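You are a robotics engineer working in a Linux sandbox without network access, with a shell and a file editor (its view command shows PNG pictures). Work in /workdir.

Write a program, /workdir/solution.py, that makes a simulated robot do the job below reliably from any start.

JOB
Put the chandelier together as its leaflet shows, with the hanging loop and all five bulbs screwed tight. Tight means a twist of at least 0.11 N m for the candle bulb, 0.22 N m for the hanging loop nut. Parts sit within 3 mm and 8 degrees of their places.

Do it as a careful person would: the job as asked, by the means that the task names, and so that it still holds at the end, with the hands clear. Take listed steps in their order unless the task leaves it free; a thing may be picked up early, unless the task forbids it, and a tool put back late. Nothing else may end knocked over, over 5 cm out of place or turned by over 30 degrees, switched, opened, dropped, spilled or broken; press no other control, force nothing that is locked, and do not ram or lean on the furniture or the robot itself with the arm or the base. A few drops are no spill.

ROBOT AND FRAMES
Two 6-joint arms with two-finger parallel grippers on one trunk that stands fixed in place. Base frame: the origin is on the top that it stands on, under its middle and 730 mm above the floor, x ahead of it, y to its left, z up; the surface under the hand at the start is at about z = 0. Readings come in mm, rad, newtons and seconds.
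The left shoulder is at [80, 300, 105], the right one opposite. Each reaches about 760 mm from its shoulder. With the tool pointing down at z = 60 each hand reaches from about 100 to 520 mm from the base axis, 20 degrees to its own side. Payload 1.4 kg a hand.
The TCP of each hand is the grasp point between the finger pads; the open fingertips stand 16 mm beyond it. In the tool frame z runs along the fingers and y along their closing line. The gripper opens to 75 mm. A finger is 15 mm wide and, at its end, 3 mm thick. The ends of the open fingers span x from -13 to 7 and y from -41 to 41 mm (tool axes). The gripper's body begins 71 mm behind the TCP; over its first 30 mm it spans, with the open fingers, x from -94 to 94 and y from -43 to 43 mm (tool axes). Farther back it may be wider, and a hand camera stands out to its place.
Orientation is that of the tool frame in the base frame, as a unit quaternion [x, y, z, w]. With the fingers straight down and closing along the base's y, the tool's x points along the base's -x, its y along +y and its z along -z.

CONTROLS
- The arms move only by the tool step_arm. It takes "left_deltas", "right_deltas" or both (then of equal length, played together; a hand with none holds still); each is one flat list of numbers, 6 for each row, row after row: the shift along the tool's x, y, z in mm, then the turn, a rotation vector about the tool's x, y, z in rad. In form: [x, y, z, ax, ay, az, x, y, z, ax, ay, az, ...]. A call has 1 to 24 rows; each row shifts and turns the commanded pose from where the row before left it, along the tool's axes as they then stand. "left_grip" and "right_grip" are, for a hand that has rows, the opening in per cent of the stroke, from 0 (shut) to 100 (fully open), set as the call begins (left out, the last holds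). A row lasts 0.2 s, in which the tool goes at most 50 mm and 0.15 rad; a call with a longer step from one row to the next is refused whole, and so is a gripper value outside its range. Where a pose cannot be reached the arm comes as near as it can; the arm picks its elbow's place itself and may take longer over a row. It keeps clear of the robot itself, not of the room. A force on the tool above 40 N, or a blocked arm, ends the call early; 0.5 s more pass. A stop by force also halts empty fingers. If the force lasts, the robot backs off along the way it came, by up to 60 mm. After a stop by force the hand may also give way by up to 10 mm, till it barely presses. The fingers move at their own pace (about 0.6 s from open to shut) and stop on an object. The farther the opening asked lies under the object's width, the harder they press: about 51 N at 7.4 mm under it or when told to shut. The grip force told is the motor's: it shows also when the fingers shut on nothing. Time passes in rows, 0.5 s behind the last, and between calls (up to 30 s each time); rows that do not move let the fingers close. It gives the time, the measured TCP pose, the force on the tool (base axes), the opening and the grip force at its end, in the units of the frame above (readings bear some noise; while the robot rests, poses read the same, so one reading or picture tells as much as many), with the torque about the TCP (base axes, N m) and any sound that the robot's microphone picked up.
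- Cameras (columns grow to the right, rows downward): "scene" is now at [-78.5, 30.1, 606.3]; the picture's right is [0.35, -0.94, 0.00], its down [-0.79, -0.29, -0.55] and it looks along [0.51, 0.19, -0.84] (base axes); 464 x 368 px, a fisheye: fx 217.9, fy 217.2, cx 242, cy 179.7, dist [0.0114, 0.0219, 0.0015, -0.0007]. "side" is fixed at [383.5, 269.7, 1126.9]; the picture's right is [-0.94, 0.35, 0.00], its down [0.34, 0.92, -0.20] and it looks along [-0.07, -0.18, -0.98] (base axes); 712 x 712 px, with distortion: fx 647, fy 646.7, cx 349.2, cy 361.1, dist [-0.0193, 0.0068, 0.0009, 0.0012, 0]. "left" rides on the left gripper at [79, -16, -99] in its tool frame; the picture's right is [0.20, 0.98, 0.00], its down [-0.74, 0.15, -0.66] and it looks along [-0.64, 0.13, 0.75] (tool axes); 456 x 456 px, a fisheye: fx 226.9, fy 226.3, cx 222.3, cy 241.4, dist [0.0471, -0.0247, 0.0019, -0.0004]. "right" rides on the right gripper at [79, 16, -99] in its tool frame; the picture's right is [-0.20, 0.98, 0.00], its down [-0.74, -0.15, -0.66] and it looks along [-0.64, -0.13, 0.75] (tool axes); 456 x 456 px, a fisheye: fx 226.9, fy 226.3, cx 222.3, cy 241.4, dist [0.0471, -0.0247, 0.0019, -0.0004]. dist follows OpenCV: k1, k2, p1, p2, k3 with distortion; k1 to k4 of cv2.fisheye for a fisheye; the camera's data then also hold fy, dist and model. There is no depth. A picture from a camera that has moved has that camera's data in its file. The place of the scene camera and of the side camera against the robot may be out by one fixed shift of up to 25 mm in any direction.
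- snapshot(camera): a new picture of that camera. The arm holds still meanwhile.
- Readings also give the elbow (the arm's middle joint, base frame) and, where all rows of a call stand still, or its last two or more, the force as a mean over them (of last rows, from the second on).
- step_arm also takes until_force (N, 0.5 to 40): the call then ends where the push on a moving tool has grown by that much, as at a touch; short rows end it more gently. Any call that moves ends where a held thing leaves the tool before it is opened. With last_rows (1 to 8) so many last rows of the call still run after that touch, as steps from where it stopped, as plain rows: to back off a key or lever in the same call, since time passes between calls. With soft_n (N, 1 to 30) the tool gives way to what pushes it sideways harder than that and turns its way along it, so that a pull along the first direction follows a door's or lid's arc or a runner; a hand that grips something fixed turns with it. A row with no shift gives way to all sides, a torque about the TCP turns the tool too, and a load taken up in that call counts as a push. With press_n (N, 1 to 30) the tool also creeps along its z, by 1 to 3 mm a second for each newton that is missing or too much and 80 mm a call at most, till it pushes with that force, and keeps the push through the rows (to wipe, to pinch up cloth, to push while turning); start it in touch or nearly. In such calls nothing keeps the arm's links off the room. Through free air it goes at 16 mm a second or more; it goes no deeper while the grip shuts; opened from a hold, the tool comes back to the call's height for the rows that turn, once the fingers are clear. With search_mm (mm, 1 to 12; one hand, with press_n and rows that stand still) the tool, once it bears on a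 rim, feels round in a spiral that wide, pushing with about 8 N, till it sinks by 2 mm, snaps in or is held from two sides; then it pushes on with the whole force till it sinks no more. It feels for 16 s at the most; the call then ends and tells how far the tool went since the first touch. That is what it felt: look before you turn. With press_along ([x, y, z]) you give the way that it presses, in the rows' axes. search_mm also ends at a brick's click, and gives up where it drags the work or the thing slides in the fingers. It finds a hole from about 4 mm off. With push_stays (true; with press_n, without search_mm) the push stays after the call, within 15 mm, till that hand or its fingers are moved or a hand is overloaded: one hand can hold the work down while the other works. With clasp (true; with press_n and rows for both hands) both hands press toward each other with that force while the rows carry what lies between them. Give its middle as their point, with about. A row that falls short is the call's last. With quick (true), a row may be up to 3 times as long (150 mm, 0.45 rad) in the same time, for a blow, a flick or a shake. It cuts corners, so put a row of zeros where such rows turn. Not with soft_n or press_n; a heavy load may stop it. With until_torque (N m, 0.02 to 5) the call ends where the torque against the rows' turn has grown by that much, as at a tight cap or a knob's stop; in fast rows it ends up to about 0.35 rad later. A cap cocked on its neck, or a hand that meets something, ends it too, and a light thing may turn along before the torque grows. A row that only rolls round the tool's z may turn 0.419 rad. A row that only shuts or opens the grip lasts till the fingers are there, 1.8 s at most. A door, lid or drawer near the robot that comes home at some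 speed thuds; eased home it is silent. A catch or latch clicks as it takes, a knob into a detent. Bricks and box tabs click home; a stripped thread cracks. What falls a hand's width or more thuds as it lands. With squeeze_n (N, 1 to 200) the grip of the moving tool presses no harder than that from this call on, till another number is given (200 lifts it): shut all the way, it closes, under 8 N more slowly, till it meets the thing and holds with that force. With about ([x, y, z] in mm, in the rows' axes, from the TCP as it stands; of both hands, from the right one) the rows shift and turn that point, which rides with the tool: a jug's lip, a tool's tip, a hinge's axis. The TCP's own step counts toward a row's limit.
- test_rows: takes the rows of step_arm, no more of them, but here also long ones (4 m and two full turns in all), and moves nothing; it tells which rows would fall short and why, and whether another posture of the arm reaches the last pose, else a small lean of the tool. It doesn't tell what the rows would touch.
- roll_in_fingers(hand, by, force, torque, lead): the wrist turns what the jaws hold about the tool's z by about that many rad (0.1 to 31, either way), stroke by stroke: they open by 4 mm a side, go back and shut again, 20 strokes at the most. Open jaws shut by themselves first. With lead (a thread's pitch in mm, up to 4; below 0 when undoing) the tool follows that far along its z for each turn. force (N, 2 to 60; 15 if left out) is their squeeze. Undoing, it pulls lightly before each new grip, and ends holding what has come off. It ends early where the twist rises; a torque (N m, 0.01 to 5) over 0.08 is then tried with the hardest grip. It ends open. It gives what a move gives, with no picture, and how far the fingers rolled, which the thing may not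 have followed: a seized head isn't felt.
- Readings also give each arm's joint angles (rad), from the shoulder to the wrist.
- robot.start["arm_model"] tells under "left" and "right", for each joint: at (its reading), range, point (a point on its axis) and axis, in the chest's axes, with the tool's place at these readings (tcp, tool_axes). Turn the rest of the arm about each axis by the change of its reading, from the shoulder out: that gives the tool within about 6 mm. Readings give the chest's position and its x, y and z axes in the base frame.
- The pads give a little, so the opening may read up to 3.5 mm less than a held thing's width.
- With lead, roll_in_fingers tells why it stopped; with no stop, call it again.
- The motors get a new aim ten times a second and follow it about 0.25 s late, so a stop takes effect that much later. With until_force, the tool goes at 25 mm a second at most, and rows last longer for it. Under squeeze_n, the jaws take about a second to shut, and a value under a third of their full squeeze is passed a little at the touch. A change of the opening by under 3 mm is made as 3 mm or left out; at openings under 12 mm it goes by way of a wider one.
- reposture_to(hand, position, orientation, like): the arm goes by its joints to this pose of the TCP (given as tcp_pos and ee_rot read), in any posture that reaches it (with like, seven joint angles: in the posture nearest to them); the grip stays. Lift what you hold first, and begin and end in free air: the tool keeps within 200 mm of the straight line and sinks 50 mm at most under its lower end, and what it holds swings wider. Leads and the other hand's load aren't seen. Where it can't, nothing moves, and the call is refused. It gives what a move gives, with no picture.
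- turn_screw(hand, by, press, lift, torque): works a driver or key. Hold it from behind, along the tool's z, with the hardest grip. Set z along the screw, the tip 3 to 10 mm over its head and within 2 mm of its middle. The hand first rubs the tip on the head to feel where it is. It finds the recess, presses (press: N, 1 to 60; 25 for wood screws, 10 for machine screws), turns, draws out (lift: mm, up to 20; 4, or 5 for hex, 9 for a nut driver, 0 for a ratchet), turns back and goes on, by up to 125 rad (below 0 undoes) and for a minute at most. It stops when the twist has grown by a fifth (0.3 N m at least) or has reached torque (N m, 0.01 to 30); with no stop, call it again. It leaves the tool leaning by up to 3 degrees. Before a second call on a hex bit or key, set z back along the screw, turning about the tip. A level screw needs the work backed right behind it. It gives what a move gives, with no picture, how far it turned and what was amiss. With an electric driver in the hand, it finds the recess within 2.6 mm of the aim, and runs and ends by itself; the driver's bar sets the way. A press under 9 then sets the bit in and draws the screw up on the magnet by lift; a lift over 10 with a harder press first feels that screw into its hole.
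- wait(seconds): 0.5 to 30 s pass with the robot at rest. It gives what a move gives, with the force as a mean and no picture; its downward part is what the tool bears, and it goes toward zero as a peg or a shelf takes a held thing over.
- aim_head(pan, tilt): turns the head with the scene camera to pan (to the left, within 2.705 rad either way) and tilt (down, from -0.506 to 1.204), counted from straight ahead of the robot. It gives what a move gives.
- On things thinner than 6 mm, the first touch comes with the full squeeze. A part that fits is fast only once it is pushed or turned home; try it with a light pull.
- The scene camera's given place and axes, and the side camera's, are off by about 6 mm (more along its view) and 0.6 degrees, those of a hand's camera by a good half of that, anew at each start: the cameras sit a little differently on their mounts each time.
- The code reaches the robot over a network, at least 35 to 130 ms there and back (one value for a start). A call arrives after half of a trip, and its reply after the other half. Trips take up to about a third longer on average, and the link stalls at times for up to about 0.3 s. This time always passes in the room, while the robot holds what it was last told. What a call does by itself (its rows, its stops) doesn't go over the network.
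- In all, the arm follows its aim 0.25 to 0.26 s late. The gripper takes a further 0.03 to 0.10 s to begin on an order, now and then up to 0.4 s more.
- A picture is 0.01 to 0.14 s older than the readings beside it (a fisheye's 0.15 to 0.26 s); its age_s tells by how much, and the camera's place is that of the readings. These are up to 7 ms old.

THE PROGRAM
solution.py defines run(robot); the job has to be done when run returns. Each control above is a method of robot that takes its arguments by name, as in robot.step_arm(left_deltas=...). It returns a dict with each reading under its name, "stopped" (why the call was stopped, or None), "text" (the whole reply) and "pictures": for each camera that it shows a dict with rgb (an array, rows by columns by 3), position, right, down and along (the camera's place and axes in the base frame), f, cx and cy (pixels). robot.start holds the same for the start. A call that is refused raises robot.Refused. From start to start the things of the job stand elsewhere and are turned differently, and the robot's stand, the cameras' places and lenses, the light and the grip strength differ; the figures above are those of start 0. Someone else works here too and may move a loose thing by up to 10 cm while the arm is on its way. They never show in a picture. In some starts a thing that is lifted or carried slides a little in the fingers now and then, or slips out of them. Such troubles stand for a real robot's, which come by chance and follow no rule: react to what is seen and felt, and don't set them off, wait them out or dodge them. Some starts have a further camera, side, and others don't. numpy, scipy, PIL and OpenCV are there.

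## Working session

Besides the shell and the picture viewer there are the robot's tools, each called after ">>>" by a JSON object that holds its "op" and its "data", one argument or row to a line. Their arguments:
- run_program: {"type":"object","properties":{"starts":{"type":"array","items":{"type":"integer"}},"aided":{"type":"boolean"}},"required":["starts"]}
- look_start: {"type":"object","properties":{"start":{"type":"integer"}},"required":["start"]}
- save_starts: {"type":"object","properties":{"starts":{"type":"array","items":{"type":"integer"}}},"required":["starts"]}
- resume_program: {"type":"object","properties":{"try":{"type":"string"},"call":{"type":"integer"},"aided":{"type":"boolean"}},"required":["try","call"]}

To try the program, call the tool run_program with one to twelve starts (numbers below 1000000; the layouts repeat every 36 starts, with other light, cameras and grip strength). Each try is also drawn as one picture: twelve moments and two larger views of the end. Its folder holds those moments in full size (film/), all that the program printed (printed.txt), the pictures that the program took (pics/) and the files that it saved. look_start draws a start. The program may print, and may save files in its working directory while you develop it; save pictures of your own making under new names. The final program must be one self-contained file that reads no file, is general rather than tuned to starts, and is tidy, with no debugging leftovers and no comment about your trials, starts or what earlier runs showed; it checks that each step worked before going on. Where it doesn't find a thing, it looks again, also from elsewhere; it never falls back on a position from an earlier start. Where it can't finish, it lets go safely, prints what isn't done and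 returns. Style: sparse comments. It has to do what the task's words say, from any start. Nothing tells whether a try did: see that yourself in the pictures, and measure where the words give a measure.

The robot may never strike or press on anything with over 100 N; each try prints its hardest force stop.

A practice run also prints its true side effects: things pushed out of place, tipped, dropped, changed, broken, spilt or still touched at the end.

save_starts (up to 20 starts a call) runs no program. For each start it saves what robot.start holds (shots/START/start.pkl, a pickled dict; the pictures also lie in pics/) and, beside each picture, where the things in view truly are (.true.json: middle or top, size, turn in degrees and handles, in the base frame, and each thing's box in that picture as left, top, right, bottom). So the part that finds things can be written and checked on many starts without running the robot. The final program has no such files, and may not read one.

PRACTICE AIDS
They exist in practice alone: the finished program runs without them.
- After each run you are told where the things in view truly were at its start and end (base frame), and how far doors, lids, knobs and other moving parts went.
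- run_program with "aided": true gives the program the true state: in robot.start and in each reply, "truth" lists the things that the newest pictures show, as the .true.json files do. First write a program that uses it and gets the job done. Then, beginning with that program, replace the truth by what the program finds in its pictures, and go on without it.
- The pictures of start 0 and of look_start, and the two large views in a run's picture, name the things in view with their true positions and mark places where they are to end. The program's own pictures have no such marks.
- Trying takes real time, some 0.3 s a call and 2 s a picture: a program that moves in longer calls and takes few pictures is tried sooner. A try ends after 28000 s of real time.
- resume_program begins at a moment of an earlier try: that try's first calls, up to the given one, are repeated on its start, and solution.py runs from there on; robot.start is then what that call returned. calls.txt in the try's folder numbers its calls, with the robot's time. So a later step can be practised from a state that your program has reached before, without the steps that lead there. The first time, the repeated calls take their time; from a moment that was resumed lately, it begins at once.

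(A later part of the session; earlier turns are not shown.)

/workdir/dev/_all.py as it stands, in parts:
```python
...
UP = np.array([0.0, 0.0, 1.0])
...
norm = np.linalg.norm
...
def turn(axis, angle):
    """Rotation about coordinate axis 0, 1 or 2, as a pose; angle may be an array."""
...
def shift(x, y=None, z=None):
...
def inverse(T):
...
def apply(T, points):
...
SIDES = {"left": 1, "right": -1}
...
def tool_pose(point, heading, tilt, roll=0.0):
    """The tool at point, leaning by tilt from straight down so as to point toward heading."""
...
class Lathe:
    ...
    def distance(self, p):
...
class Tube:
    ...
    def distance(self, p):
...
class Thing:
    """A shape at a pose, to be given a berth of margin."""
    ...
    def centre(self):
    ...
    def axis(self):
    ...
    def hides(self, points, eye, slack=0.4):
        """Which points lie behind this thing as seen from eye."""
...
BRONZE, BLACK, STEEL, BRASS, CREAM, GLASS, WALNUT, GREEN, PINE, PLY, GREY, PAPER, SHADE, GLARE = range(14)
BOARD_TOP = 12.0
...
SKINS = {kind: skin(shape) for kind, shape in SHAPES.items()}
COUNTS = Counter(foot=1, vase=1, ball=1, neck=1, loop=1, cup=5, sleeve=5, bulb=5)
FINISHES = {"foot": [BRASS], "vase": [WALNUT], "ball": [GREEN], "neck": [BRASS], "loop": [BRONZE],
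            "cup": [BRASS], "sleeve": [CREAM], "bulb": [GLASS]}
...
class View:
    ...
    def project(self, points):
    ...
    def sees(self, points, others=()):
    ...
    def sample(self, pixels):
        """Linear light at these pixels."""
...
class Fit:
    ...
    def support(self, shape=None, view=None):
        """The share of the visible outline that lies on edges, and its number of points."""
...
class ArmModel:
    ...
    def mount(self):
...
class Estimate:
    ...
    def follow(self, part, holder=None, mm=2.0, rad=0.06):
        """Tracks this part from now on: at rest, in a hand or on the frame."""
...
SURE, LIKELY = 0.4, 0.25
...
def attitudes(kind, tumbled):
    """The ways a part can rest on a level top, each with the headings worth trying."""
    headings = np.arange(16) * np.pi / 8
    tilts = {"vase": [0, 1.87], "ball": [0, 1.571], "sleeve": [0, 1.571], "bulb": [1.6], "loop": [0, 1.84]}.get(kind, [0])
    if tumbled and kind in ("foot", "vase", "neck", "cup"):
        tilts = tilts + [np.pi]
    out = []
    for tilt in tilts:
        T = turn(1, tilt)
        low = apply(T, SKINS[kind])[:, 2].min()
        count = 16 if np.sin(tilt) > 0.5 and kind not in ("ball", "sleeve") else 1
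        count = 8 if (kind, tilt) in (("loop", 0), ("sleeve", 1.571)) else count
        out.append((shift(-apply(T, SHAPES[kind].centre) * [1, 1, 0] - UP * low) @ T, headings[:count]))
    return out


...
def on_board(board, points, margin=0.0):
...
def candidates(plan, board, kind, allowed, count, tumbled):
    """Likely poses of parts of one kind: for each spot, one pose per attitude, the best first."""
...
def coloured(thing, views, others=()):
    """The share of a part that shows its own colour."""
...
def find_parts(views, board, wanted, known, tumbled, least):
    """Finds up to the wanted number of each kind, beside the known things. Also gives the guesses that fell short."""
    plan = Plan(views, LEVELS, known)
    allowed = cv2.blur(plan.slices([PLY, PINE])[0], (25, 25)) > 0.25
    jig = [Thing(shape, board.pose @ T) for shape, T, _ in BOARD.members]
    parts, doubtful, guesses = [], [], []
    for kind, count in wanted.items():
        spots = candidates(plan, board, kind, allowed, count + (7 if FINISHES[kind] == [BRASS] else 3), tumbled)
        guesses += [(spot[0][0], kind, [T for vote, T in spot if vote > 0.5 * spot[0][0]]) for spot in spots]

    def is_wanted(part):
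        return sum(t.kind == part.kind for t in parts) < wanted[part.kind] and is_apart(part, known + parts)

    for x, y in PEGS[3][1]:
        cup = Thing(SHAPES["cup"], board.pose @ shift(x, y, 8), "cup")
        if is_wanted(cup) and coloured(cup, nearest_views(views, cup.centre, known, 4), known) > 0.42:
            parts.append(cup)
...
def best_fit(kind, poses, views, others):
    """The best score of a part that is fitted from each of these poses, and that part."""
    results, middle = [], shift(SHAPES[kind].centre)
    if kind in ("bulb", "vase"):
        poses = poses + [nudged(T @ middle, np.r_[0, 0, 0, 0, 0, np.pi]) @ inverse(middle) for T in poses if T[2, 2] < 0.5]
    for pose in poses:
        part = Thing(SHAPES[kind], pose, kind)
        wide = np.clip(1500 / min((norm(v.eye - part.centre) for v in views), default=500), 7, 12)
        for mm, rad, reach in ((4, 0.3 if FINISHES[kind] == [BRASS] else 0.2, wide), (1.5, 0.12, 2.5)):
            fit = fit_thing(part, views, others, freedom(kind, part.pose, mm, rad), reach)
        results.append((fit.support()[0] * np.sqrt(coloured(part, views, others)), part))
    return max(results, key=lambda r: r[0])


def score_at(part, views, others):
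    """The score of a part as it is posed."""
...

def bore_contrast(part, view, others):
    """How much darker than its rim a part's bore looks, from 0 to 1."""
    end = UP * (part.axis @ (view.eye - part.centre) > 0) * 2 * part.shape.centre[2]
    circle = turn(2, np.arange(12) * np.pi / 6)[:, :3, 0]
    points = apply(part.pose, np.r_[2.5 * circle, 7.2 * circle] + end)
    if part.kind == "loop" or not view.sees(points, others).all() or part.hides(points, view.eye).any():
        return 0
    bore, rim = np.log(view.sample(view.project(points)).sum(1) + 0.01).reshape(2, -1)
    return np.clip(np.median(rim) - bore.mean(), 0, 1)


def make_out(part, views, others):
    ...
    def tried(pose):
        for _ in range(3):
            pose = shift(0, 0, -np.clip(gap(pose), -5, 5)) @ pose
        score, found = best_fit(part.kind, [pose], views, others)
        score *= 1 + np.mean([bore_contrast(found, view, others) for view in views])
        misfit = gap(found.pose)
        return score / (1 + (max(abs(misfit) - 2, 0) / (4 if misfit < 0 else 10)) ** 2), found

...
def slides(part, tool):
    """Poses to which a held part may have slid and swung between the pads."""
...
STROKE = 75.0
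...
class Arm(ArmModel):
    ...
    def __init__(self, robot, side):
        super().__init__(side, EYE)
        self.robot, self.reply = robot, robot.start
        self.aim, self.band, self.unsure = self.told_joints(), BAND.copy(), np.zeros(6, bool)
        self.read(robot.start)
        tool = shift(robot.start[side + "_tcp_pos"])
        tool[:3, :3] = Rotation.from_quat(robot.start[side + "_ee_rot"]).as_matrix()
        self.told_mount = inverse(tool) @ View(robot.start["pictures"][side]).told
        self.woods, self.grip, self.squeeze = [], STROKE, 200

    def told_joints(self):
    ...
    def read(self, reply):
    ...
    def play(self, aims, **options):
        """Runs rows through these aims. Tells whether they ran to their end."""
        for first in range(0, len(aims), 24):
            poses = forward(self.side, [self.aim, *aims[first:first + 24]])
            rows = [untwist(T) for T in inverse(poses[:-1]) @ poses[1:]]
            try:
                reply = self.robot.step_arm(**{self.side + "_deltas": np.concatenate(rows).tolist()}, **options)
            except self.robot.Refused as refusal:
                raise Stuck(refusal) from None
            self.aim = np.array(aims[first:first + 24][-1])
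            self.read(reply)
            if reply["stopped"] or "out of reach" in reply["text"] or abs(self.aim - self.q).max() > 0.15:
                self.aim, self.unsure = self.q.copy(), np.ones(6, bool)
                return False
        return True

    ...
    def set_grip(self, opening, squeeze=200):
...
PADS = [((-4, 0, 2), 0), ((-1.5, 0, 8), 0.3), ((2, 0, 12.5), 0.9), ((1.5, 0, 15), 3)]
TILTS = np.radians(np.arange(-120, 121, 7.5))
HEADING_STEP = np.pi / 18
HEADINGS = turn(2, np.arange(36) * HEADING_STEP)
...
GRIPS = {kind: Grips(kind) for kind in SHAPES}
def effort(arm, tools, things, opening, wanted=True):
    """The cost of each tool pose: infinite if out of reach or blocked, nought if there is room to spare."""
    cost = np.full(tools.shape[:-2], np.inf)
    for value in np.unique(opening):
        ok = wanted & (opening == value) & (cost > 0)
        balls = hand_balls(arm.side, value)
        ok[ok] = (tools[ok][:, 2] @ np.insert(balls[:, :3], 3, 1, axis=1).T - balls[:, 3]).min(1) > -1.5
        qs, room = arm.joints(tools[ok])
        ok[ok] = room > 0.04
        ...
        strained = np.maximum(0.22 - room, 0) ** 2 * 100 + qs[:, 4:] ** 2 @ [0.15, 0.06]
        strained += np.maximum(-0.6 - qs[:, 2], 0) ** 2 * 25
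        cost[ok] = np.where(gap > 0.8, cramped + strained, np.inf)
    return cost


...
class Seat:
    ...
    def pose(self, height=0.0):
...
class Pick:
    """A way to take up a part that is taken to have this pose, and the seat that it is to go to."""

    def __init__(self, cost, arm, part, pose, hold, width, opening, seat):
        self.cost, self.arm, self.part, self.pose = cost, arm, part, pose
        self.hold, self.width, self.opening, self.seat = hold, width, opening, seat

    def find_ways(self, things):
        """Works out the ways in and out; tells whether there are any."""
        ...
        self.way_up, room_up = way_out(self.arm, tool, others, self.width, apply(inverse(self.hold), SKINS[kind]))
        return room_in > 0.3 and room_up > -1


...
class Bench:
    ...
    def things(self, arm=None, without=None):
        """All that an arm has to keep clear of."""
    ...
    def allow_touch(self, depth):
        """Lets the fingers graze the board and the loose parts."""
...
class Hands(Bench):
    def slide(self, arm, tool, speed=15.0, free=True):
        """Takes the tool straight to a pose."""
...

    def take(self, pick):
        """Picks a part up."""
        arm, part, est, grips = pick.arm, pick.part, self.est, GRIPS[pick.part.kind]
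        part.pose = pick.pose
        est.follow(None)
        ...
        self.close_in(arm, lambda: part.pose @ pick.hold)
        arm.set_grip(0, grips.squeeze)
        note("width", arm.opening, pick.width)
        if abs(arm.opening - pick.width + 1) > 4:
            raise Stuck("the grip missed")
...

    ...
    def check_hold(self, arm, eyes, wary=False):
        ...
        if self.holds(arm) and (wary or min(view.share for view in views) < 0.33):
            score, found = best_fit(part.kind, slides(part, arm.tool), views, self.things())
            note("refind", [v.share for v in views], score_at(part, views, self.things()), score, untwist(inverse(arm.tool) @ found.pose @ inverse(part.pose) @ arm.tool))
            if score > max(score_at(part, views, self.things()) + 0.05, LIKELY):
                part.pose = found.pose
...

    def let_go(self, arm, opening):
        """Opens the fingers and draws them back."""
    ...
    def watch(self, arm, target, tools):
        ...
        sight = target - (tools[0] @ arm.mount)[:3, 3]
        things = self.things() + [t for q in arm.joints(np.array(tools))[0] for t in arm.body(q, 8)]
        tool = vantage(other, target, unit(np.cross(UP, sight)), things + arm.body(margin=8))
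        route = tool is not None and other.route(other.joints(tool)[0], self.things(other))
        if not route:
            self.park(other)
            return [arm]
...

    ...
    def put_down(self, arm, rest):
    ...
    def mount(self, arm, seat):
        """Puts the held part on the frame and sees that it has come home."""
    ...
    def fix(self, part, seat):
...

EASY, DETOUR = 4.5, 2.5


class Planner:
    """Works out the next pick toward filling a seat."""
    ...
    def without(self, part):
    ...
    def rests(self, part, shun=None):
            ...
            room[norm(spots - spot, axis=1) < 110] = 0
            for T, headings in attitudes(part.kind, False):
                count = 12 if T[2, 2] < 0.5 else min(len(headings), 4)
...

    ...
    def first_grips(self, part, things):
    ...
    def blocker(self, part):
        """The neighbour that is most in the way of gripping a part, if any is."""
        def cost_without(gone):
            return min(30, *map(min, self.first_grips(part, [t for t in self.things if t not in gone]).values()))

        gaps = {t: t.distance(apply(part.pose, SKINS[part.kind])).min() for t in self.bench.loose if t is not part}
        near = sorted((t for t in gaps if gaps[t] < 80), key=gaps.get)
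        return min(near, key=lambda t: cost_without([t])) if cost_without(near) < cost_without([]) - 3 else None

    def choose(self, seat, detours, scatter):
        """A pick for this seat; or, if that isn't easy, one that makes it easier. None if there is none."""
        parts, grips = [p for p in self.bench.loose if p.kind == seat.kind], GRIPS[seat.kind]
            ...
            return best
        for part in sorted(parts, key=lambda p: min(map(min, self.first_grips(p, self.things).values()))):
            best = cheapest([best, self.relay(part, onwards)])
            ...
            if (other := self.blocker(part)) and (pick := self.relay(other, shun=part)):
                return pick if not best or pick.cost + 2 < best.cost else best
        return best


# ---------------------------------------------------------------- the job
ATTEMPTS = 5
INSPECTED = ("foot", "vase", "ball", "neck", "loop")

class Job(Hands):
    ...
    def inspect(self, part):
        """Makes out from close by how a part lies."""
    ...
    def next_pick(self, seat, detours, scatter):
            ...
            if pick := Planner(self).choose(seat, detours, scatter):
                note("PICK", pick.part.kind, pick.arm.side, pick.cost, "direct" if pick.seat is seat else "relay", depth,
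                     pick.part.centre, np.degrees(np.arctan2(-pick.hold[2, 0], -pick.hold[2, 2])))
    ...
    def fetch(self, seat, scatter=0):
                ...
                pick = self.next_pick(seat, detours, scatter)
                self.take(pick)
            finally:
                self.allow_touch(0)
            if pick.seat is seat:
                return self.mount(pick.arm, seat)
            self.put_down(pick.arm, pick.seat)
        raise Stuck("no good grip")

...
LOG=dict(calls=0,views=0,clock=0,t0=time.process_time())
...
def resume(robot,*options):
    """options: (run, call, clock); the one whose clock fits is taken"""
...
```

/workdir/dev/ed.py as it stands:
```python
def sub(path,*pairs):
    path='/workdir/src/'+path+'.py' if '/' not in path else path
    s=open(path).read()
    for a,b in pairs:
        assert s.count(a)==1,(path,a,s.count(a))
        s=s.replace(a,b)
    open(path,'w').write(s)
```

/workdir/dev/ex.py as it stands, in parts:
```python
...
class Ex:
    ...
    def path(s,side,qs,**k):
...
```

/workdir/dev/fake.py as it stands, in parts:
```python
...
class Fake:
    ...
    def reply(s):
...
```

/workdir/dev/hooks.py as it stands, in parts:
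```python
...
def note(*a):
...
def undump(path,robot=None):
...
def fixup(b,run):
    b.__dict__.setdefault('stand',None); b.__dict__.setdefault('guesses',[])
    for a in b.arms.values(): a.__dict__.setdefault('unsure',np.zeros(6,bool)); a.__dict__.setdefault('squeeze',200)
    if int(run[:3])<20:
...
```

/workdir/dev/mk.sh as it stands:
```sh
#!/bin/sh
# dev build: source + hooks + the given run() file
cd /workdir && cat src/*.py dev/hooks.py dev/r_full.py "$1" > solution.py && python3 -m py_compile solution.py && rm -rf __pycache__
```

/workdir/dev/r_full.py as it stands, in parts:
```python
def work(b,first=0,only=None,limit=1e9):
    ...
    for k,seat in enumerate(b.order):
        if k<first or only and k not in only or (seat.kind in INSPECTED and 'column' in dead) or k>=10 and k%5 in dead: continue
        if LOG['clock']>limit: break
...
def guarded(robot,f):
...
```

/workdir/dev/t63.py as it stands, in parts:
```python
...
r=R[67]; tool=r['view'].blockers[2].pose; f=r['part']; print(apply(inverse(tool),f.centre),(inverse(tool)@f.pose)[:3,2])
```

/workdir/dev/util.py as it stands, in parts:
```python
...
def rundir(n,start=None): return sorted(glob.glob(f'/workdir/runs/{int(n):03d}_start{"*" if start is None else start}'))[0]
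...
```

```bash
cd /workdir && rm -rf src_24 && cp -r src src_24 && python3 - <<'E'
import sys; sys.path.insert(0,'dev')
from ed import sub
sub('f_search',
('''    for kind, count in wanted.items():
        spots = candidates(plan, board, kind, allowed, count + (7 if FINISHES[kind] == [BRASS] else 3), tumbled)
''','''    for kind in wanted:
        alike = sum(count for other, count in COUNTS.items() if FINISHES[other] == FINISHES[kind])
        spots = candidates(plan, board, kind, allowed, alike + 4, tumbled)
'''),
('''    if tumbled and kind in ("foot", "vase", "neck", "cup"):
        tilts = tilts + [np.pi]
''','''    if tumbled:
        tilts = tilts + [np.pi] * (kind == "vase") + [1.571, np.pi] * (FINISHES[kind] == [BRASS])
'''),
('''        results.append((fit.support()[0] * np.sqrt(coloured(part, views, others)), part))
    return max(results, key=lambda r: r[0])
''','''        results.append((fit.support()[0] * np.sqrt(coloured(part, views, others)), part))
    return max(results, key=lambda r: r[0] * bore_bonus(r[1], views, others))
'''),
('''def bore_contrast(part, view, others):
    """How much darker than its rim a part's bore looks, from 0 to 1."""
    end = UP * (part.axis @ (view.eye - part.centre) > 0) * 2 * part.shape.centre[2]
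    circle = turn(2, np.arange(12) * np.pi / 6)[:, :3, 0]
    points = apply(part.pose, np.r_[2.5 * circle, 7.2 * circle] + end)
    if part.kind == "loop" or not view.sees(points, others).all() or part.hides(points, view.eye).any():
        return 0
    bore, rim = np.log(view.sample(view.project(points)).sum(1) + 0.01).reshape(2, -1)
    return np.clip(np.median(rim) - bore.mean(), 0, 1)
''','''def bore_bonus(part, views, others):
    """From 1 to 2, the darker than its rim the bore of a column part looks."""
    bonus, circle = 1, turn(2, np.arange(12) * np.pi / 6)[:, :3, 0]
    for view in views if part.kind in COLUMN else []:
        end = UP * (part.axis @ (view.eye - part.centre) > 0) * 2 * part.shape.centre[2]
        points = apply(part.pose, np.r_[2.5 * circle, 7.2 * circle] + end)
        if view.sees(points, others).all() and not part.hides(points, view.eye).any():
            bore, rim = np.log(view.sample(view.project(points)).sum(1) + 0.01).reshape(2, -1)
            bonus += np.clip(np.median(rim) - bore.mean(), 0, 1) / len(views)
    return bonus
'''),
('''        score *= 1 + np.mean([bore_contrast(found, view, others) for view in views])
''','''        score *= bore_bonus(found, views, others)
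'''))
sub('c_parts',('''FINISHES = {''','''COLUMN = ("foot", "vase", "ball", "neck")
FINISHES = {'''))
sub('l_job',('''INSPECTED = ("foot", "vase", "ball", "neck", "loop")''','''INSPECTED = (*COLUMN, "loop")'''))
sub('j_hands',
('''            score, found = best_fit(part.kind, slides(part, arm.tool), views, self.things())
''','''            things = self.things()
            score, found = best_fit(part.kind, slides(part, arm.tool), views, things)
            score *= bore_bonus(found, views, things) / bore_bonus(part, views, things)
'''),
('''            if score > max(score_at(part, views, self.things()) + 0.05, LIKELY):''','''            if score > max(score_at(part, views, things) + 0.05, LIKELY):'''))
E
cat dev/t61.py dev/t62.py dev/t63.py | head -70; cat dev/first.py
```

```text
from sv import *
ims=[];lab=[]
for run,s in [(19,10),(19,9)]:
    b,views=load_survey(run,s); views=views[:24]; known=[b.frame,*b.furniture]
    parts,doubt=find_parts(views,b.board,Counter(COUNTS),known,False,SURE)
    o=known+parts+list(b.est.jig)
    for p in doubt[:2 if s==10 else 1]:
        for v in nearest_views(views,p.centre,o,4):
            f=fit_thing(Thing(p.shape,p.pose,p.kind),[v],o,freedom(p.kind,p.pose,.01,.0001),2.5)
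            ims.append(draw(v,[p],p.centre,55,size=300,others=o)); lab.append('%.2f %.2f'%(f.support()[0],coloured(p,[v],o)))
montage(ims,4,'a',labels=lab)
from rep import *
b=fixup(undump('/workdir/runs/022_start32/'+sys.argv[1]),'022'); seat=b.order[b.at]; print(b.at,seat.pose()[:3,3]); G=GRIPS['bulb']; arm=b.arms['left']
c=seat_efforts(arm,seat,G.poses,G.widths,b.things())[0]
for g in np.argsort(c.min(1)+G.costs)[:8]:
    h=G.poses[g]; print(g,c[g].min().round(2),G.costs[g],G.widths[g],np.degrees(np.arctan2(-h[2,0],-h[2,2])).round(),end=' | ')
    for d in ([-2,-.5,1.05,.02,-.05,0],[1.75,-.5,2.07,0,.01,.01],[0]*6):
        print(seat_efforts(arm,seat,(h@twist(d))[None],35.3,b.things())[0].min().round(2),end=' ')
    print()
h=G.poses[288]
for d in ([0]*6,[1.75,-.5,2.07,0,.01,.01]):
  for z in (seat.depth+HOVER,7.6):
    T=seat.pose(z)@HEADINGS@h@twist(d); e=effort(arm,T,b.things(),43.3); qs,room=arm.joints(T)
    print(np.roll(e,12)[:20]); print(np.roll(arm.clearance(qs,b.things(),43),12)[:20].round()); print(np.roll(room,12)[:20])
from rep import *
R={r['n']:r for r in records(23,29,60,130)}
for a,b in ((70,71),(73,74),(85,86),(100,101),(71,71),(74,74)):
    r=R[a]; views=[opened(R[n]) for n in {a,b}]; part=r['part']; tool=R[b]['view'].blockers[2].pose; o=[r['frame']]
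    for k in range(2):
        t=time.time(); s0=score_at(part,views,o); f=part; out=[]
        for _ in range(2): s,f=best_fit(part.kind,slides(f,tool),views,o); out.append(s)
        print(a,b,'%.2f'%s0,np.array(out),apply(inverse(tool),f.centre),(inverse(tool)@f.pose)[:3,2],'%.1fs'%(time.time()-t))
r=R[67]; tool=r['view'].blockers[2].pose; f=r['part']; print(apply(inverse(tool),f.centre),(inverse(tool)@f.pose)[:3,2])
import glob,re,sys,numpy as np
for d in sorted(glob.glob('/workdir/runs/%03d_*'%int(sys.argv[1]))):
    arm=False; out=[]; retry=0
    for l in open(d+'/log.txt'):
        if 'PICK' in l: kind=l.split()[3]
        if 'put on' in l: arm=True; retry=0
        retry+='retry part' in l
        if 'in hand' in l:
            v=np.array(re.findall(r'-?\d+\.\d*',l.split('hand')[1]),float)
            if np.linalg.norm(v[:3])>4.5 or np.linalg.norm(v[3:])>.12: out.append('%s H %s %s'%(l.split()[0],kind,v.round(2)))
        if '] enter' in l and arm:
            arm=False; v=np.array(re.findall(r'-?\d+\.\d*',l.split('enter')[1]),float)
            if np.hypot(v[3],v[4])>70 or retry: out.append('%s E %s %s r%d'%(l.split()[0],kind,v[:5].round(),retry))
    print(d[-11:],' ; '.join(re.sub(' +',' ',o) for o in out))
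```

```bash
cd /workdir && python3 - <<'E'
import sys; sys.path.insert(0,'dev')
from ed import sub
sub('g_arm',
('''        self.woods, self.grip, self.squeeze = [], STROKE, 200
''','''        self.woods, self.shunned, self.grip, self.squeeze = [], [], STROKE, 200
'''),
('''                self.aim, self.unsure = self.q.copy(), np.ones(6, bool)
''','''                self.shunned += [self.aim] * ("left the tool" not in reply["text"])
                self.aim, self.unsure = self.q.copy(), np.ones(6, bool)
'''))
sub('h_plan',
('''        strained += np.maximum(-0.6 - qs[:, 2], 0) ** 2 * 25
''','''        strained += np.maximum(-0.6 - qs[:, 2], 0) ** 2 * 25 + np.maximum(-SIDES[arm.side] * qs[:, 0] - 1.15, 0) ** 2 * 70
        strained += sum(5 * np.exp(-((qs - q) ** 2).sum(1) / 0.15) for q in arm.shunned)
'''),
('''    """A way to take up a part that is taken to have this pose, and the seat that it is to go to."""

    def __init__(self, cost, arm, part, pose, hold, width, opening, seat):
        self.cost, self.arm, self.part, self.pose = cost, arm, part, pose
        self.hold, self.width, self.opening, self.seat = hold, width, opening, seat
''','''    """A way to get at a part that is taken to have this pose, and the seat it is to go to or the push to give it."""

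    def __init__(self, cost, arm, part, pose, hold, width, opening, seat, push=None):
        self.cost, self.arm, self.part, self.pose = cost, arm, part, pose
        self.hold, self.width, self.opening, self.seat, self.push = hold, width, opening, seat, push
'''),
('''        return room_in > 0.3 and room_up > -1
''','''        return room_in > 0.3 and (room_up > -1 or not self.seat)
'''))
sub('k_plan',
('''EASY, DETOUR = 4.5, 2.5
''','''EASY, DETOUR, CRAMPED = 4.5, 2.5, 7.0
'''),
('''attitudes(part.kind, False):''','''attitudes(part.kind, part.axis[2] < -0.5):'''),
('''    def choose(self, seat, detours, scatter):
''','''    def shove(self, part):
        """The best way to push a part into the open with the shut fingers."""
        board, things, points = self.bench.board, self.without(part), apply(part.pose, SKINS[part.kind])
        low, steps = points[:, 2].min(), np.array([0, 8, 18, 30, 45])
        walls, options = [t for t in things if t.kind != "slab" or low < BOARD_TOP / 2], []
        leans = tool_pose((0, 0, 0), np.arange(12)[:, None] * np.pi / 6, np.radians([-40, -20, 0, 20, 40])) @ shift(0, 0, -16)
        for way, height in itertools.product(HEADINGS[::2, :3, 0], (low + 6, points[:, 2].max() - 6)):
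            rooms = [min(t.distance(points + step * way).min() for t in walls) for step in steps]
            over = on_board(board, points + steps[-1] * way)
            if min(rooms) < min(rooms[0], 0) - 1 or rooms[-1] < 12 or over.any() != over.all() or height > low + 25:
                continue
            upper = points[points[:, 2] > height + 2]
            rel = (upper - upper.mean(0)) * [1, 1, 0]
            back = np.max(-rel @ way - norm(np.cross(rel, way), axis=1) ** 2 / 20) + 10
            tips = upper.mean(0) * [1, 1, 0] + height * UP + np.outer(steps * 1.1 - back, way)
            tools = shift(tips)[:, None] @ leans.reshape(-1, 4, 4)
            for arm in self.arms:
                cost = effort(arm, tools[0], self.things, 0)
                cost = cost + effort(arm, tools, things, 0, cost < np.inf).max(0)
                total = cost.min() + (height - low) / 10 + max(45 - rooms[-1], 0) / 5
                if total < np.inf:
                    hold = inverse(part.pose) @ tools[0, cost.argmin()]
                    options.append(Pick(total, arm, part, part.pose, hold, 0, 0, None, tips[-1] - tips[0]))
        return next((p for p in sorted(options, key=lambda p: p.cost) if p.find_ways(self.things)), None)

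    def hardship(self, part, gone=()):
        """The cost of the easiest grip on a part."""
        return min(30, *map(min, self.first_grips(part, [t for t in self.things if t not in gone]).values()))

    def choose(self, seat, detours, scatter):
'''),
('''        def cost_without(gone):
            return min(30, *map(min, self.first_grips(part, [t for t in self.things if t not in gone]).values()))

''',''),
('''        return min(near, key=lambda t: cost_without([t])) if cost_without(near) < cost_without([]) - 3 else None
''','''        if self.hardship(part, near) > self.hardship(part) - 3:
            return None
        return min(near, key=lambda t: self.hardship(part, [t]))
'''),
('''sorted(parts, key=lambda p: min(map(min, self.first_grips(p, self.things).values())))''','''sorted(parts, key=self.hardship)'''),
('''                return pick if not best or pick.cost + 2 < best.cost else best
''','''                return pick if not best or pick.cost + 2 < best.cost else best
            if detours and self.hardship(part) > CRAMPED and (pick := self.shove(part)):
                return pick
'''))
sub('j_hands',
('''    def take(self, pick):
        """Picks a part up."""
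        arm, part, est, grips = pick.arm, pick.part, self.est, GRIPS[pick.part.kind]
''','''    def approach(self, pick):
        """Brings the fingers to a part."""
        arm, part, est = pick.arm, pick.part, self.est
'''),
('''        arm.set_grip(0, grips.squeeze)
        note("width", arm.opening, pick.width)
''','''
    def push(self, pick):
        arm, part = pick.arm, pick.part
        self.approach(pick)
        self.est.follow(None)
        self.slide(arm, shift(pick.push) @ arm.tool, 3, False)
        part.pose = shift(0.85 * pick.push) @ part.pose
        self.slide(arm, shift(-0.2 * pick.push) @ arm.tool, 8, False)
        self.let_go(arm, 1)

    def take(self, pick):
        arm, part, est = pick.arm, pick.part, self.est
        self.approach(pick)
        arm.set_grip(0, GRIPS[part.kind].squeeze)
        note("width", arm.opening, pick.width)
'''))
sub('l_job',
('''                self.take(pick)
            finally:
                self.allow_touch(0)
            if pick.seat is seat:
                return self.mount(pick.arm, seat)
            self.put_down(pick.arm, pick.seat)
''','''                (self.take if pick.seat else self.push)(pick)
            finally:
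                self.allow_touch(0)
            if pick.seat is seat:
                return self.mount(pick.arm, seat)
            if pick.seat:
                self.put_down(pick.arm, pick.seat)
            else:
                self.inspect(pick.part)
'''),
('''"direct" if pick.seat is seat else "relay", depth''','''"direct" if pick.seat is seat else "relay" if pick.seat else "push", depth'''))
E
cat > dev/t66.py <<'E'
from rep import *
def theta(hold): return np.degrees(np.arctan2(-hold[2,0],-hold[2,2]))
def plan(b,seat):
    line=''; t=time.time()
    for detours in (True,True,True,False):
        for touch in (0,3,6):
            b.allow_touch(touch); p=Planner(b).choose(seat,detours,0)
            if p: break
            line+=' touch'
        b.allow_touch(0)
        if not p: line+=' FAIL'; break
        if not p.seat:
            T=p.pose@p.hold; line+=' %s push %s %.1f at %s lean %.0f'%(p.arm.side[0],p.push.round(),p.cost,apply(T,(0,0,16)).round(),np.degrees(np.arccos(-T[2,2]))); p.part.pose=shift(.85*p.push)@p.part.pose; continue
        line+=' %s%s %.1f t%.0f'%(p.arm.side[0],'' if p.seat is seat else '>'+p.part.kind+('H' if p.seat.depth else 'U' if p.seat.local[2,2]>.9 else 'L'),p.cost,theta(p.hold))
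        if p.seat is seat: break
        p.part.pose=p.seat.pose()
    return seat.kind[:2]+line+' (%.0fs)'%(time.time()-t),p
if __name__=='__main__':
    for a in sys.argv[1:]:
        r,s,n=a.split(':'); b=fixup(undump(rundir(int(r),int(s))+'/ck_%s.pkl'%n),'%03d'%int(r)); seat=b.order[b.at]
        print([(p.centre,p.axis,Planner(b).hardship(p)) for p in b.loose if p.kind==seat.kind]); print(plan(b,seat)[0])
E
sed -i "s/a.__dict__.setdefault('squeeze',200)/a.__dict__.setdefault('squeeze',200); a.__dict__.setdefault('shunned',[])/" dev/hooks.py; ls runs/024_start29/ck*; python3 dev/t66.py 24:38:363 24:38:496 24:38:54 24:29:$(ls runs/024_start29/ck* | sed 's/.*ck_//;s/.pkl//' | sort -n | tail -1)
```

```text
runs/024_start29/ck_192.pkl
runs/024_start29/ck_54.pkl
[(array([ 461.24, -109.5 ,   23.04]), array([ 0.24,  0.92, -0.29]), np.float64(8.031257525986458))]
lo r push [ 9. 49.  0.] 7.1 at [ 456. -143.   18.] lean 20 r>loopL 16.5 t-112 r 4.6 t68 (13s)
[(array([ 462.9 , -106.1 ,   23.11]), array([ 0.58,  0.78, -0.24]), 30)]
lo r push [ 9. 49.  0.] 5.7 at [ 459. -143.   18.] lean 40 r push [38. 32.  0.] 3.5 at [447. -89.  18.] lean 40 r push [ 9. 49.  0.] 2.7 at [498. -74.  18.] lean 40 l>loopL 10.9 t120 (13s)
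[(array([ 149.18, -231.12,    8.07]), array([ 0.01, -0.  ,  1.  ]), np.float64(1.5063801571324271))]
fo l 7.1 t45 (3s)
[(array([ 626.17, -299.41,    7.8 ]), array([ 0.01, -0.  , -1.  ]), 30)]
fo r push [50.  0.  0.] 2.7 at [ 589. -299.   10.] lean 40 r push [38. 32.  0.] 4.0 at [ 640. -323.   10.] lean 40 touch touch touch FAIL (10s)
```

```bash
cd /workdir && python3 - <<'E'
import sys; sys.path.insert(0,'dev')
from ed import sub
sub('h_plan',('np.arange(-120, 121, 7.5)','np.arange(-180, 180, 7.5)'))
s=open('src/k_plan.py').read()
a=s.index('    def shove('); z=s.index('    def hardship(')
s=s[:a]+'''    def shove(self, part):
        """The best way to push a part into the open with the shut fingers."""
        things, points, steps = self.without(part), apply(part.pose, SKINS[part.kind]), np.array([0, 8, 18, 30, 45])
        low, high, options = points[:, 2].min(), points[:, 2].max(), []
        walls = [t for t in things if t.kind != "slab" or low < BOARD_TOP / 2]
        leans = tool_pose((0, 0, 0), np.arange(12)[:, None] * np.pi / 6, np.radians([-40, -20, 0, 20, 40]))
        for way in HEADINGS[::2, :3, 0]:
            rooms = [min(t.distance(points + step * way).min() for t in walls) for step in steps]
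            over = on_board(self.bench.board, points + steps[-1] * way)
            if min(rooms) < min(rooms[0], 0) - 1 or rooms[-1] < 8 or over.any() != over.all():
                continue
            later = self.hardship(Thing(part.shape, shift(steps[-1] * way) @ part.pose, part.kind), [part])
            for height in (low + 6, min(high - 6, low + 20)):
                upper = points[points[:, 2] > height + 2] * [1, 1, 0]
                rel = upper - upper.mean(0)
                back = np.max(-rel @ way - norm(np.cross(rel, way), axis=1) ** 2 / 20) + 8
                tips = upper.mean(0) + height * UP + np.outer(1.15 * steps - back, way)
                tools = shift(tips)[:, None] @ leans.reshape(-1, 4, 4) @ shift(0, 0, -16)
                for arm in self.arms:
                    cost = effort(arm, tools[0], self.things, 0)
                    cost = (cost + effort(arm, tools, things, 0, cost < np.inf).max(0)) / 4 + later + (height - low) / 20
                    hold = inverse(part.pose) @ tools[0, cost.argmin()]
                    options.append(Pick(cost.min(), arm, part, part.pose, hold, 0, 0, None, tips[-1] - tips[0]))
        return next((p for p in sorted(options, key=lambda p: p.cost) if p.cost < np.inf and p.find_ways(self.things)), None)

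'''+s[z:]
open('src/k_plan.py','w').write(s)
E
python3 dev/t66.py 24:38:363 24:38:496  24:29:192
```

```text
[(array([ 461.24, -109.5 ,   23.04]), array([ 0.24,  0.92, -0.29]), np.float64(3.7875465076807853))]
lo r>loopL 13.9 t135 r 4.6 t68 (7s)
[(array([ 462.9 , -106.1 ,   23.11]), array([ 0.58,  0.78, -0.24]), np.float64(2.6734356959613352))]
lo r>loopL 10.0 t135 r 4.1 t68 (7s)
[(array([ 626.17, -299.41,    7.8 ]), array([ 0.01, -0.  , -1.  ]), np.float64(0.9458432513769871))]
fo r>footL 7.1 t-142 r 0.3 t68 (11s)
```

```bash
cd /workdir && grep -E "checkpoint (SEAT 4|END)" runs/024_start38/log.txt runs/024_start29/log.txt; cat > dev/r_c.py <<'E'
def run(robot):
    global ATTEMPTS; ATTEMPTS=3
    def f(r):
        global CRAMPED
        b=resume(r,('024_start38',363,795),('024_start38',496,1124),('024_start29',192,420))
        if LOG['calls']==496: CRAMPED=2
        Job.screw=lambda s,arm,seat:(s.fix(s.est.part,seat),s.let_go(arm,54))
        work(b,only=[b.at])
    guarded(robot,f)
E
sed -i 's/if k<first or only and k not in only/if k<first or only is not None and k not in only/' dev/r_full.py; sh dev/mk.sh dev/r_c.py
```

```text
runs/024_start38/log.txt:[363 795s] checkpoint SEAT 4 loop cpu 251
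runs/024_start38/log.txt:[496 1124s] checkpoint END cpu 354
runs/024_start29/log.txt:[192 434s] checkpoint END cpu 122
```

>>> {"op": "resume_program", "data": {
  "try": "024_start38",
  "call": 363
}}

```text
start 38: the program ran to its end; ended at 1234 s after 193 calls; force stops 0; side effects: none; picture: runs/025_start38/film.png
truly, at the start (base frame, mm): chandelier frame middle [397.0, 90.0, 115.0], turned -90.0 degrees; brass drip cup middle [485.0, 465.0, 27.0], turned -90.0 degrees; candle sleeve middle [234.0, 545.0, 12.0], turned -9.0 degrees; brass drip cup middle [485.0, 380.0, 27.0], turned -90.0 degrees; candle sleeve middle [266.0, 467.0, 40.0], turned 64.0 degrees; brass drip cup middle [485.0, 295.0, 27.0], turned -90.0 degrees; candle sleeve middle [387.0, 248.0, 40.0], turned 10.0 degrees; brass drip cup middle [400.0, 465.0, 27.0], turned -90.0 degrees; candle sleeve middle [292.0, 550.0, 12.0], turned 1.0 degrees; brass drip cup middle [400.0, 380.0, 27.0], turned -90.0 degrees; candle sleeve middle [318.0, 298.0, 40.0], turned 121.0 degrees; brass column foot middle [147.0, -231.0, 8.0], turned -128.0 degrees; wooden column vase middle [256.0, -101.0, 37.0], turned 176.0 degrees; green column ball middle [590.0, -307.0, 18.0], turned -140.0 degrees; brass column neck middle [413.0, -354.0, 8.0], turned 156.0 degrees; candle bulb middle [397.0, -89.0, 29.0], turned 88.0 degrees
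truly, at the end (base frame, mm): chandelier frame middle [397.0, 90.0, 115.0], turned -90.0 degrees; brass drip cup middle [485.0, 465.0, 27.0], turned -90.0 degrees; candle sleeve middle [234.0, 545.0, 12.0], turned -9.0 degrees; brass drip cup middle [485.0, 380.0, 27.0], turned -90.0 degrees; candle sleeve middle [266.0, 467.0, 40.0], turned 64.0 degrees; brass drip cup middle [485.0, 295.0, 27.0], turned -90.0 degrees; candle sleeve middle [387.0, 248.0, 40.0], turned 10.0 degrees; brass drip cup middle [400.0, 465.0, 27.0], turned -90.0 degrees; candle sleeve middle [292.0, 550.0, 12.0], turned 1.0 degrees; brass drip cup middle [400.0, 380.0, 27.0], turned -90.0 degrees; candle sleeve middle [318.0, 298.0, 40.0], turned 121.0 degrees; brass column foot middle [385.0, 90.0, 95.0], turned -45.0 degrees; wooden column vase middle [385.0, 90.0, 128.0], turned -151.0 degrees; green column ball middle [385.0, 90.0, 170.0], turned -164.0 degrees; brass column neck middle [385.0, 90.0, 195.0], turned 162.0 degrees; candle bulb middle [397.0, -89.0, 29.0], turned 88.0 degrees
resumed 024_start38 363 795.5
loop: the loop has slipped
loop: it is held the wrong way
```

>>> {"op": "resume_program", "data": {
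  "try": "024_start38",
  "call": 496
}}

```text
start 38: the program ran to its end; ended at 1477 s after 141 calls; force stops 0; side effects: none; picture: runs/026_start38/film.png
truly, at the start (base frame, mm): chandelier frame middle [397.0, 90.0, 115.0], turned -90.0 degrees; brass drip cup middle [485.0, 465.0, 27.0], turned -90.0 degrees; candle sleeve middle [234.0, 545.0, 12.0], turned -9.0 degrees; brass drip cup middle [485.0, 380.0, 27.0], turned -90.0 degrees; candle sleeve middle [266.0, 467.0, 40.0], turned 64.0 degrees; brass drip cup middle [485.0, 295.0, 27.0], turned -90.0 degrees; candle sleeve middle [387.0, 248.0, 40.0], turned 10.0 degrees; brass drip cup middle [400.0, 465.0, 27.0], turned -90.0 degrees; candle sleeve middle [292.0, 550.0, 12.0], turned 1.0 degrees; brass drip cup middle [400.0, 380.0, 27.0], turned -90.0 degrees; candle sleeve middle [318.0, 298.0, 40.0], turned 121.0 degrees; brass column foot middle [147.0, -231.0, 8.0], turned -128.0 degrees; wooden column vase middle [256.0, -101.0, 37.0], turned 176.0 degrees; green column ball middle [590.0, -307.0, 18.0], turned -140.0 degrees; brass column neck middle [413.0, -354.0, 8.0], turned 156.0 degrees; candle bulb middle [397.0, -89.0, 29.0], turned 88.0 degrees
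truly, at the end (base frame, mm): chandelier frame middle [397.0, 90.0, 115.0], turned -90.0 degrees; brass drip cup middle [485.0, 465.0, 27.0], turned -90.0 degrees; candle sleeve middle [234.0, 545.0, 12.0], turned -9.0 degrees; brass drip cup middle [485.0, 380.0, 27.0], turned -90.0 degrees; candle sleeve middle [266.0, 467.0, 40.0], turned 64.0 degrees; brass drip cup middle [485.0, 295.0, 27.0], turned -90.0 degrees; candle sleeve middle [387.0, 248.0, 40.0], turned 10.0 degrees; brass drip cup middle [400.0, 465.0, 27.0], turned -90.0 degrees; candle sleeve middle [292.0, 550.0, 12.0], turned 1.0 degrees; brass drip cup middle [400.0, 380.0, 27.0], turned -90.0 degrees; candle sleeve middle [318.0, 298.0, 40.0], turned 121.0 degrees; brass column foot middle [385.0, 90.0, 95.0], turned -44.0 degrees; wooden column vase middle [385.0, 90.0, 128.0], turned -150.0 degrees; green column ball middle [385.0, 90.0, 170.0], turned -163.0 degrees; brass column neck middle [385.0, 90.0, 195.0], turned 162.0 degrees; candle bulb middle [397.0, -89.0, 29.0], turned 88.0 degrees
resumed 024_start38 496 1123.6
loop: the loop isn't where it was
```

>>> {"op": "resume_program", "data": {
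  "try": "024_start29",
  "call": 192
}}

```text
start 29: the program ran to its end; ended at 716 s after 129 calls; force stops 0; side effects: none; picture: runs/027_start29/film.png
truly, at the start (base frame, mm): chandelier frame middle [384.0, 15.0, 115.0], turned -178.0 degrees; brass drip cup middle [487.0, 402.0, 27.0], turned -88.0 degrees; candle sleeve middle [313.0, 213.0, 40.0], turned -75.0 degrees; brass drip cup middle [490.0, 317.0, 27.0], turned -88.0 degrees; candle sleeve middle [231.0, 214.0, 40.0], turned -70.0 degrees; brass drip cup middle [492.0, 232.0, 27.0], turned -88.0 degrees; candle sleeve middle [274.0, 365.0, 40.0], turned 2.0 degrees; brass drip cup middle [402.0, 399.0, 27.0], turned -88.0 degrees; candle sleeve middle [448.0, 175.0, 40.0], turned -54.0 degrees; brass drip cup middle [405.0, 314.0, 27.0], turned -88.0 degrees; candle sleeve middle [274.0, 422.0, 40.0], turned 72.0 degrees; brass column foot middle [568.0, -415.0, 14.0], turned -154.0 degrees; wooden column vase middle [201.0, -392.0, 25.0], turned -66.0 degrees; green column ball middle [407.0, -281.0, 29.0], turned -91.0 degrees; brass column neck middle [271.0, -462.0, 8.0], turned 173.0 degrees; candle bulb middle [531.0, -153.0, 29.0], turned 90.0 degrees
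truly, at the end (base frame, mm): chandelier frame middle [384.0, 15.0, 115.0], turned -178.0 degrees; brass drip cup middle [487.0, 402.0, 27.0], turned -88.0 degrees; candle sleeve middle [313.0, 213.0, 40.0], turned -75.0 degrees; brass drip cup middle [490.0, 317.0, 27.0], turned -88.0 degrees; candle sleeve middle [231.0, 214.0, 40.0], turned -70.0 degrees; brass drip cup middle [492.0, 232.0, 27.0], turned -88.0 degrees; candle sleeve middle [274.0, 365.0, 40.0], turned 2.0 degrees; brass drip cup middle [402.0, 399.0, 27.0], turned -88.0 degrees; candle sleeve middle [448.0, 175.0, 40.0], turned -54.0 degrees; brass drip cup middle [405.0, 315.0, 27.0], turned -88.0 degrees; candle sleeve middle [274.0, 422.0, 40.0], turned 72.0 degrees; brass column foot middle [383.0, 26.0, 95.0], turned 123.0 degrees; wooden column vase middle [201.0, -392.0, 25.0], turned -66.0 degrees; green column ball middle [407.0, -281.0, 29.0], turned -91.0 degrees; brass column neck middle [271.0, -462.0, 8.0], turned 173.0 degrees; candle bulb middle [531.0, -153.0, 29.0], turned 90.0 degrees
resumed 024_start29 192 434.0
foot: the foot has slipped
```

```bash
cd /workdir && for x in "25 38" "26 38" "27 29"; do echo "== $x"; dev/lg $x 0 9999 140 | grep -v -E "guess|retry|grasp error|take |watch|checkpoint|lower" | sed -E 's/np.float64\((0\...)[0-9]*\)/\1/g' | awk '/enter/{c++; if(c>1)next} !/enter/{c=0} {print}'; done
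```

```text
== 25 38
[368 804s] inspect loop 0.42 [ 0.9 0.55 -0.14 -0.74 -2.89 0.91] 106.85
[368 804s] PICK loop right 14.60 relay 0 [ 461.94 -108.88 22.97] 135.00
[377 842s] width 34.50 37.20
[379 844s] refind [0.20] 0.14 0.17 [ 3.63 3.87 1.16 0.02 0.14 -0.12]
[379 844s] TROUBLE the loop has slipped
[379 844s] put on 1.55 release 0.00
[381 853s] refind [0.17] 0.13 0.20 [-4.95 2.15 6.77 0.05 0.48 0.05]
[381 853s] enter [ 0.08 4.04 -16.09] [ 3.94 -8.2 ] [389.2 89.43 -0. ]
[385 862s] put down [-6.28 11.05 1.22 2.73 1.07 -0.81]
[392 877s] find on 0.01 [ 8.73 -2.65 0.59 -0.23 -0.19 1.52]
[440 973s] inspect loop 0.53 [ 0.01 0.26 0.12 -0.02 -0.01 0.02] 103.83
[440 973s] PICK loop left 6.56 relay 0 [257.88 -55.16 23.37] -90.00
[455 1021s] width 23.40 25.80
[457 1023s] in hand [ 2.09 -1.92 -3.17 -0.13 -0.06 -0.04]
[457 1023s] TROUBLE it is held the wrong way
[457 1023s] put on 0.03 release 0.00
[459 1029s] enter [ -2.72 -1.81 -18.95] [-1.48 -5.12] [389.57 88.92 -0.01]
[463 1036s] put down [ 1.85 4.73 -0.15 2.51 -1.38 0.75]
[468 1048s] find on 0.02 [0.38 6.08 6.89 0.21 0.01 0.23]
[517 1154s] inspect loop 0.54 [-0.16 -0.05 0.61 0. 0. -0. ] 103.80
[517 1154s] PICK loop right 2.94 direct 0 [261.43 -76.09 23.13] 67.50
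[527 1189s] width 25.50 25.80
[529 1191s] in hand [0.78 0.26 0.14 0.01 0.03 0.01]
[529 1191s] put on 0.12 release 6
[534 1202s] refind [0.64, 0.53] 0.31 0.31 [-0. 0.07 0. -0. -0. 0. ]
[534 1202s] enter [ 0.8 3.24 -13.5 ] [ 17.23 -16.29] [389.52 89.04 -0.01]
== 26 38
[500 1130s] inspect loop 0.45 [ 0. -0.03 -0.02 -1.81 -2.45 0.75] 103.69
[500 1130s] PICK loop right 6.54 push 0 [ 462.93 -106.13 23.13] 132.30
[521 1185s] inspect loop 0.17 [-21.81 3.39 9.83 -1.67 -1.7 0.8 ] 116.85
[521 1185s] TROUBLE the loop isn't where it was
[526 1216s] find on 0.02 [ 5.92 -2.93 2.57 -0.02 -0.13 0.16]
[576 1329s] inspect loop 0.45 [ 0.25 0.04 -0.02 0.01 0.01 0.01] 103.68
[576 1329s] PICK loop right 8.04 relay 0 [477.55 -70.19 23.1 ] 142.50
[589 1374s] width 25.20 25.80
[591 1377s] in hand [ 1.26 -0.07 1.18 0.01 0.01 0. ]
[591 1377s] put on 0.23 release 0.00
[594 1386s] enter [ 1.29 0.92 -19.01] [5.42 9.66] [389.23 89.47 -0. ]
[598 1393s] put down [ 0.96 -3.34 1.31 0.01 0.02 0. ]
[602 1398s] inspect loop 0.50 [ 0.79 0.13 -0.73 -2.6 1.5 0.91] 106.64
[602 1398s] PICK loop right 5.09 direct 0 [261.7 -63.24 22.68] 75.00
[609 1432s] width 25.20 25.80
[611 1434s] in hand [-0.31 0.54 1.95 0.03 -0. 0.03]
[611 1434s] put on 3.64 release 6
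[615 1444s] refind [0.69, 0.49] 0.28 0.28 [ 0.01 0.06 0.03 -0. -0. 0. ]
[615 1444s] enter [ 1.03 1.33 -14.21] [14.19 -6.3 ] [389.35 89.44 -0. ]
== 27 29
[196 441s] inspect foot 0.99 [ 0.15 -0.03 0.02 0.02 -0. -2.2 ] 179.42
[196 441s] PICK foot right 5.63 relay 0 [ 626.34 -299.41 7.82] -135.00
[205 480s] width 49.60 54
[207 482s] refind [0.25] 0.15 0.17 [-2.92 -1.03 5. -0. 0.04 0. ]
[207 482s] TROUBLE the foot has slipped
[207 482s] put on 0.08 release 0.00
[210 493s] enter [ 0.87 -0.18 -17.95] [12.3 -0. ] [380.44 29.04 0.97]
[214 498s] put down [ 0.1 0.23 -1.83 0. 2.61 -0. ]
[219 511s] find on 0.02 [ 0.91 -0.79 62.66 -0.01 -0.07 -0. ]
[268 614s] inspect foot 0.90 [-0.23 0.26 0.67 0.01 0.46 -0. ] 89.92
[268 614s] PICK foot right 0.34 direct 0 [ 279.98 -320.4 37.7 ] 67.50
[277 642s] width 49.90 54
[279 644s] in hand [-0.85 0.3 1.65 0. -0.01 0.01]
[279 644s] put on 0.24 release 11.90
[283 654s] refind [0.53, 0.57] 0.35 0.35 [ 0.05 -0.04 -0.05 -0. -0. 0. ]
[283 654s] enter [ 1.32 1.06 -11.23] [ 21. -19.01] [380.26 28.83 0.97]
[286 662s] refind [0.23, 0.57] 0.29 0.32 [ 0.4 0.18 -0.5 0. -0. -0. ]
[286 662s] enter [ 1.09 0.66 -1.82] [ 17.2 -15.92] [380.26 28.84 0.97]
[289 671s] refind [0.25, 0.59] 0.33 0.35 [-0.01 -0.09 -0.09 -0. -0.01 0. ]
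[289 671s] enter [ 0.16 -1.28 -2.94] [ 8.64 -5.12] [380.26 28.85 0.97]
[317 704s] seated [ 0.31 0.11 -0.52 -0. 0. 0. ] [True, True]
```

```bash
cd /workdir && python3 dev/pick.py 50 320 25:38:376 25:38:379 25:38:381 25:38:454 25:38:457 27:29:204 27:29:207 27:29:210 26:38:512 26:38:521:477,-70,22; dev/lg 26 38 500 521; dev/lg 25 38 441 457
```

```text
[500 1130s] inspect loop 0.45 [ 0. -0.03 -0.02 -1.81 -2.45 0.75] 103.69
[500 1130s] PICK loop right 6.54 push 0 [ 462.93 -106.13 23.13] 132.30
[502 1160s] take 14 [-0.51 -0.09 0.46 -0.01 -0. 0. ]
[504 1162s] take 0 [ 0.09 -0.05 -0.13 0. 0. 0. ]
[506 1164s] grasp error [ 1.09 -2.05 -1.64 0. 0. -0. ]
[508 1166s] grasp error [-1.85 -1.09 -1.01 0.01 0.01 0.01]
[510 1168s] grasp error [ 2.74 2.2 0.3 0.02 -0.01 0.01]
[512 1170s] grasp error [ 0.85 1.36 1.2 0.02 -0.01 0.01]
[521 1185s] inspect loop 0.17 [-21.81 3.39 9.83 -1.67 -1.7 0.8 ] 116.85
[521 1185s] TROUBLE the loop isn't where it was
[444 1010s] take 14 [ 0.35 -0. -0.08 -0.01 0. 0.01]
[446 1012s] take 0 [-0.08 0.15 -0.2 0.01 -0.01 -0. ]
[448 1014s] grasp error [-0.03 -1.48 1.14 -0. -0. 0. ]
[450 1016s] grasp error [ 0.21 -1.26 4.34 -0.01 -0. 0. ]
[452 1017s] grasp error [0.53 0.94 2.82 0. 0. 0.02]
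[454 1019s] grasp error [ 0.45 0.48 0. 0.01 0. -0.01]
[455 1021s] width 23.40 25.80
[457 1023s] in hand [ 2.09 -1.92 -3.17 -0.13 -0.06 -0.04]
[457 1023s] TROUBLE it is held the wrong way
[457 1023s] put on 0.03 release 0.00
```

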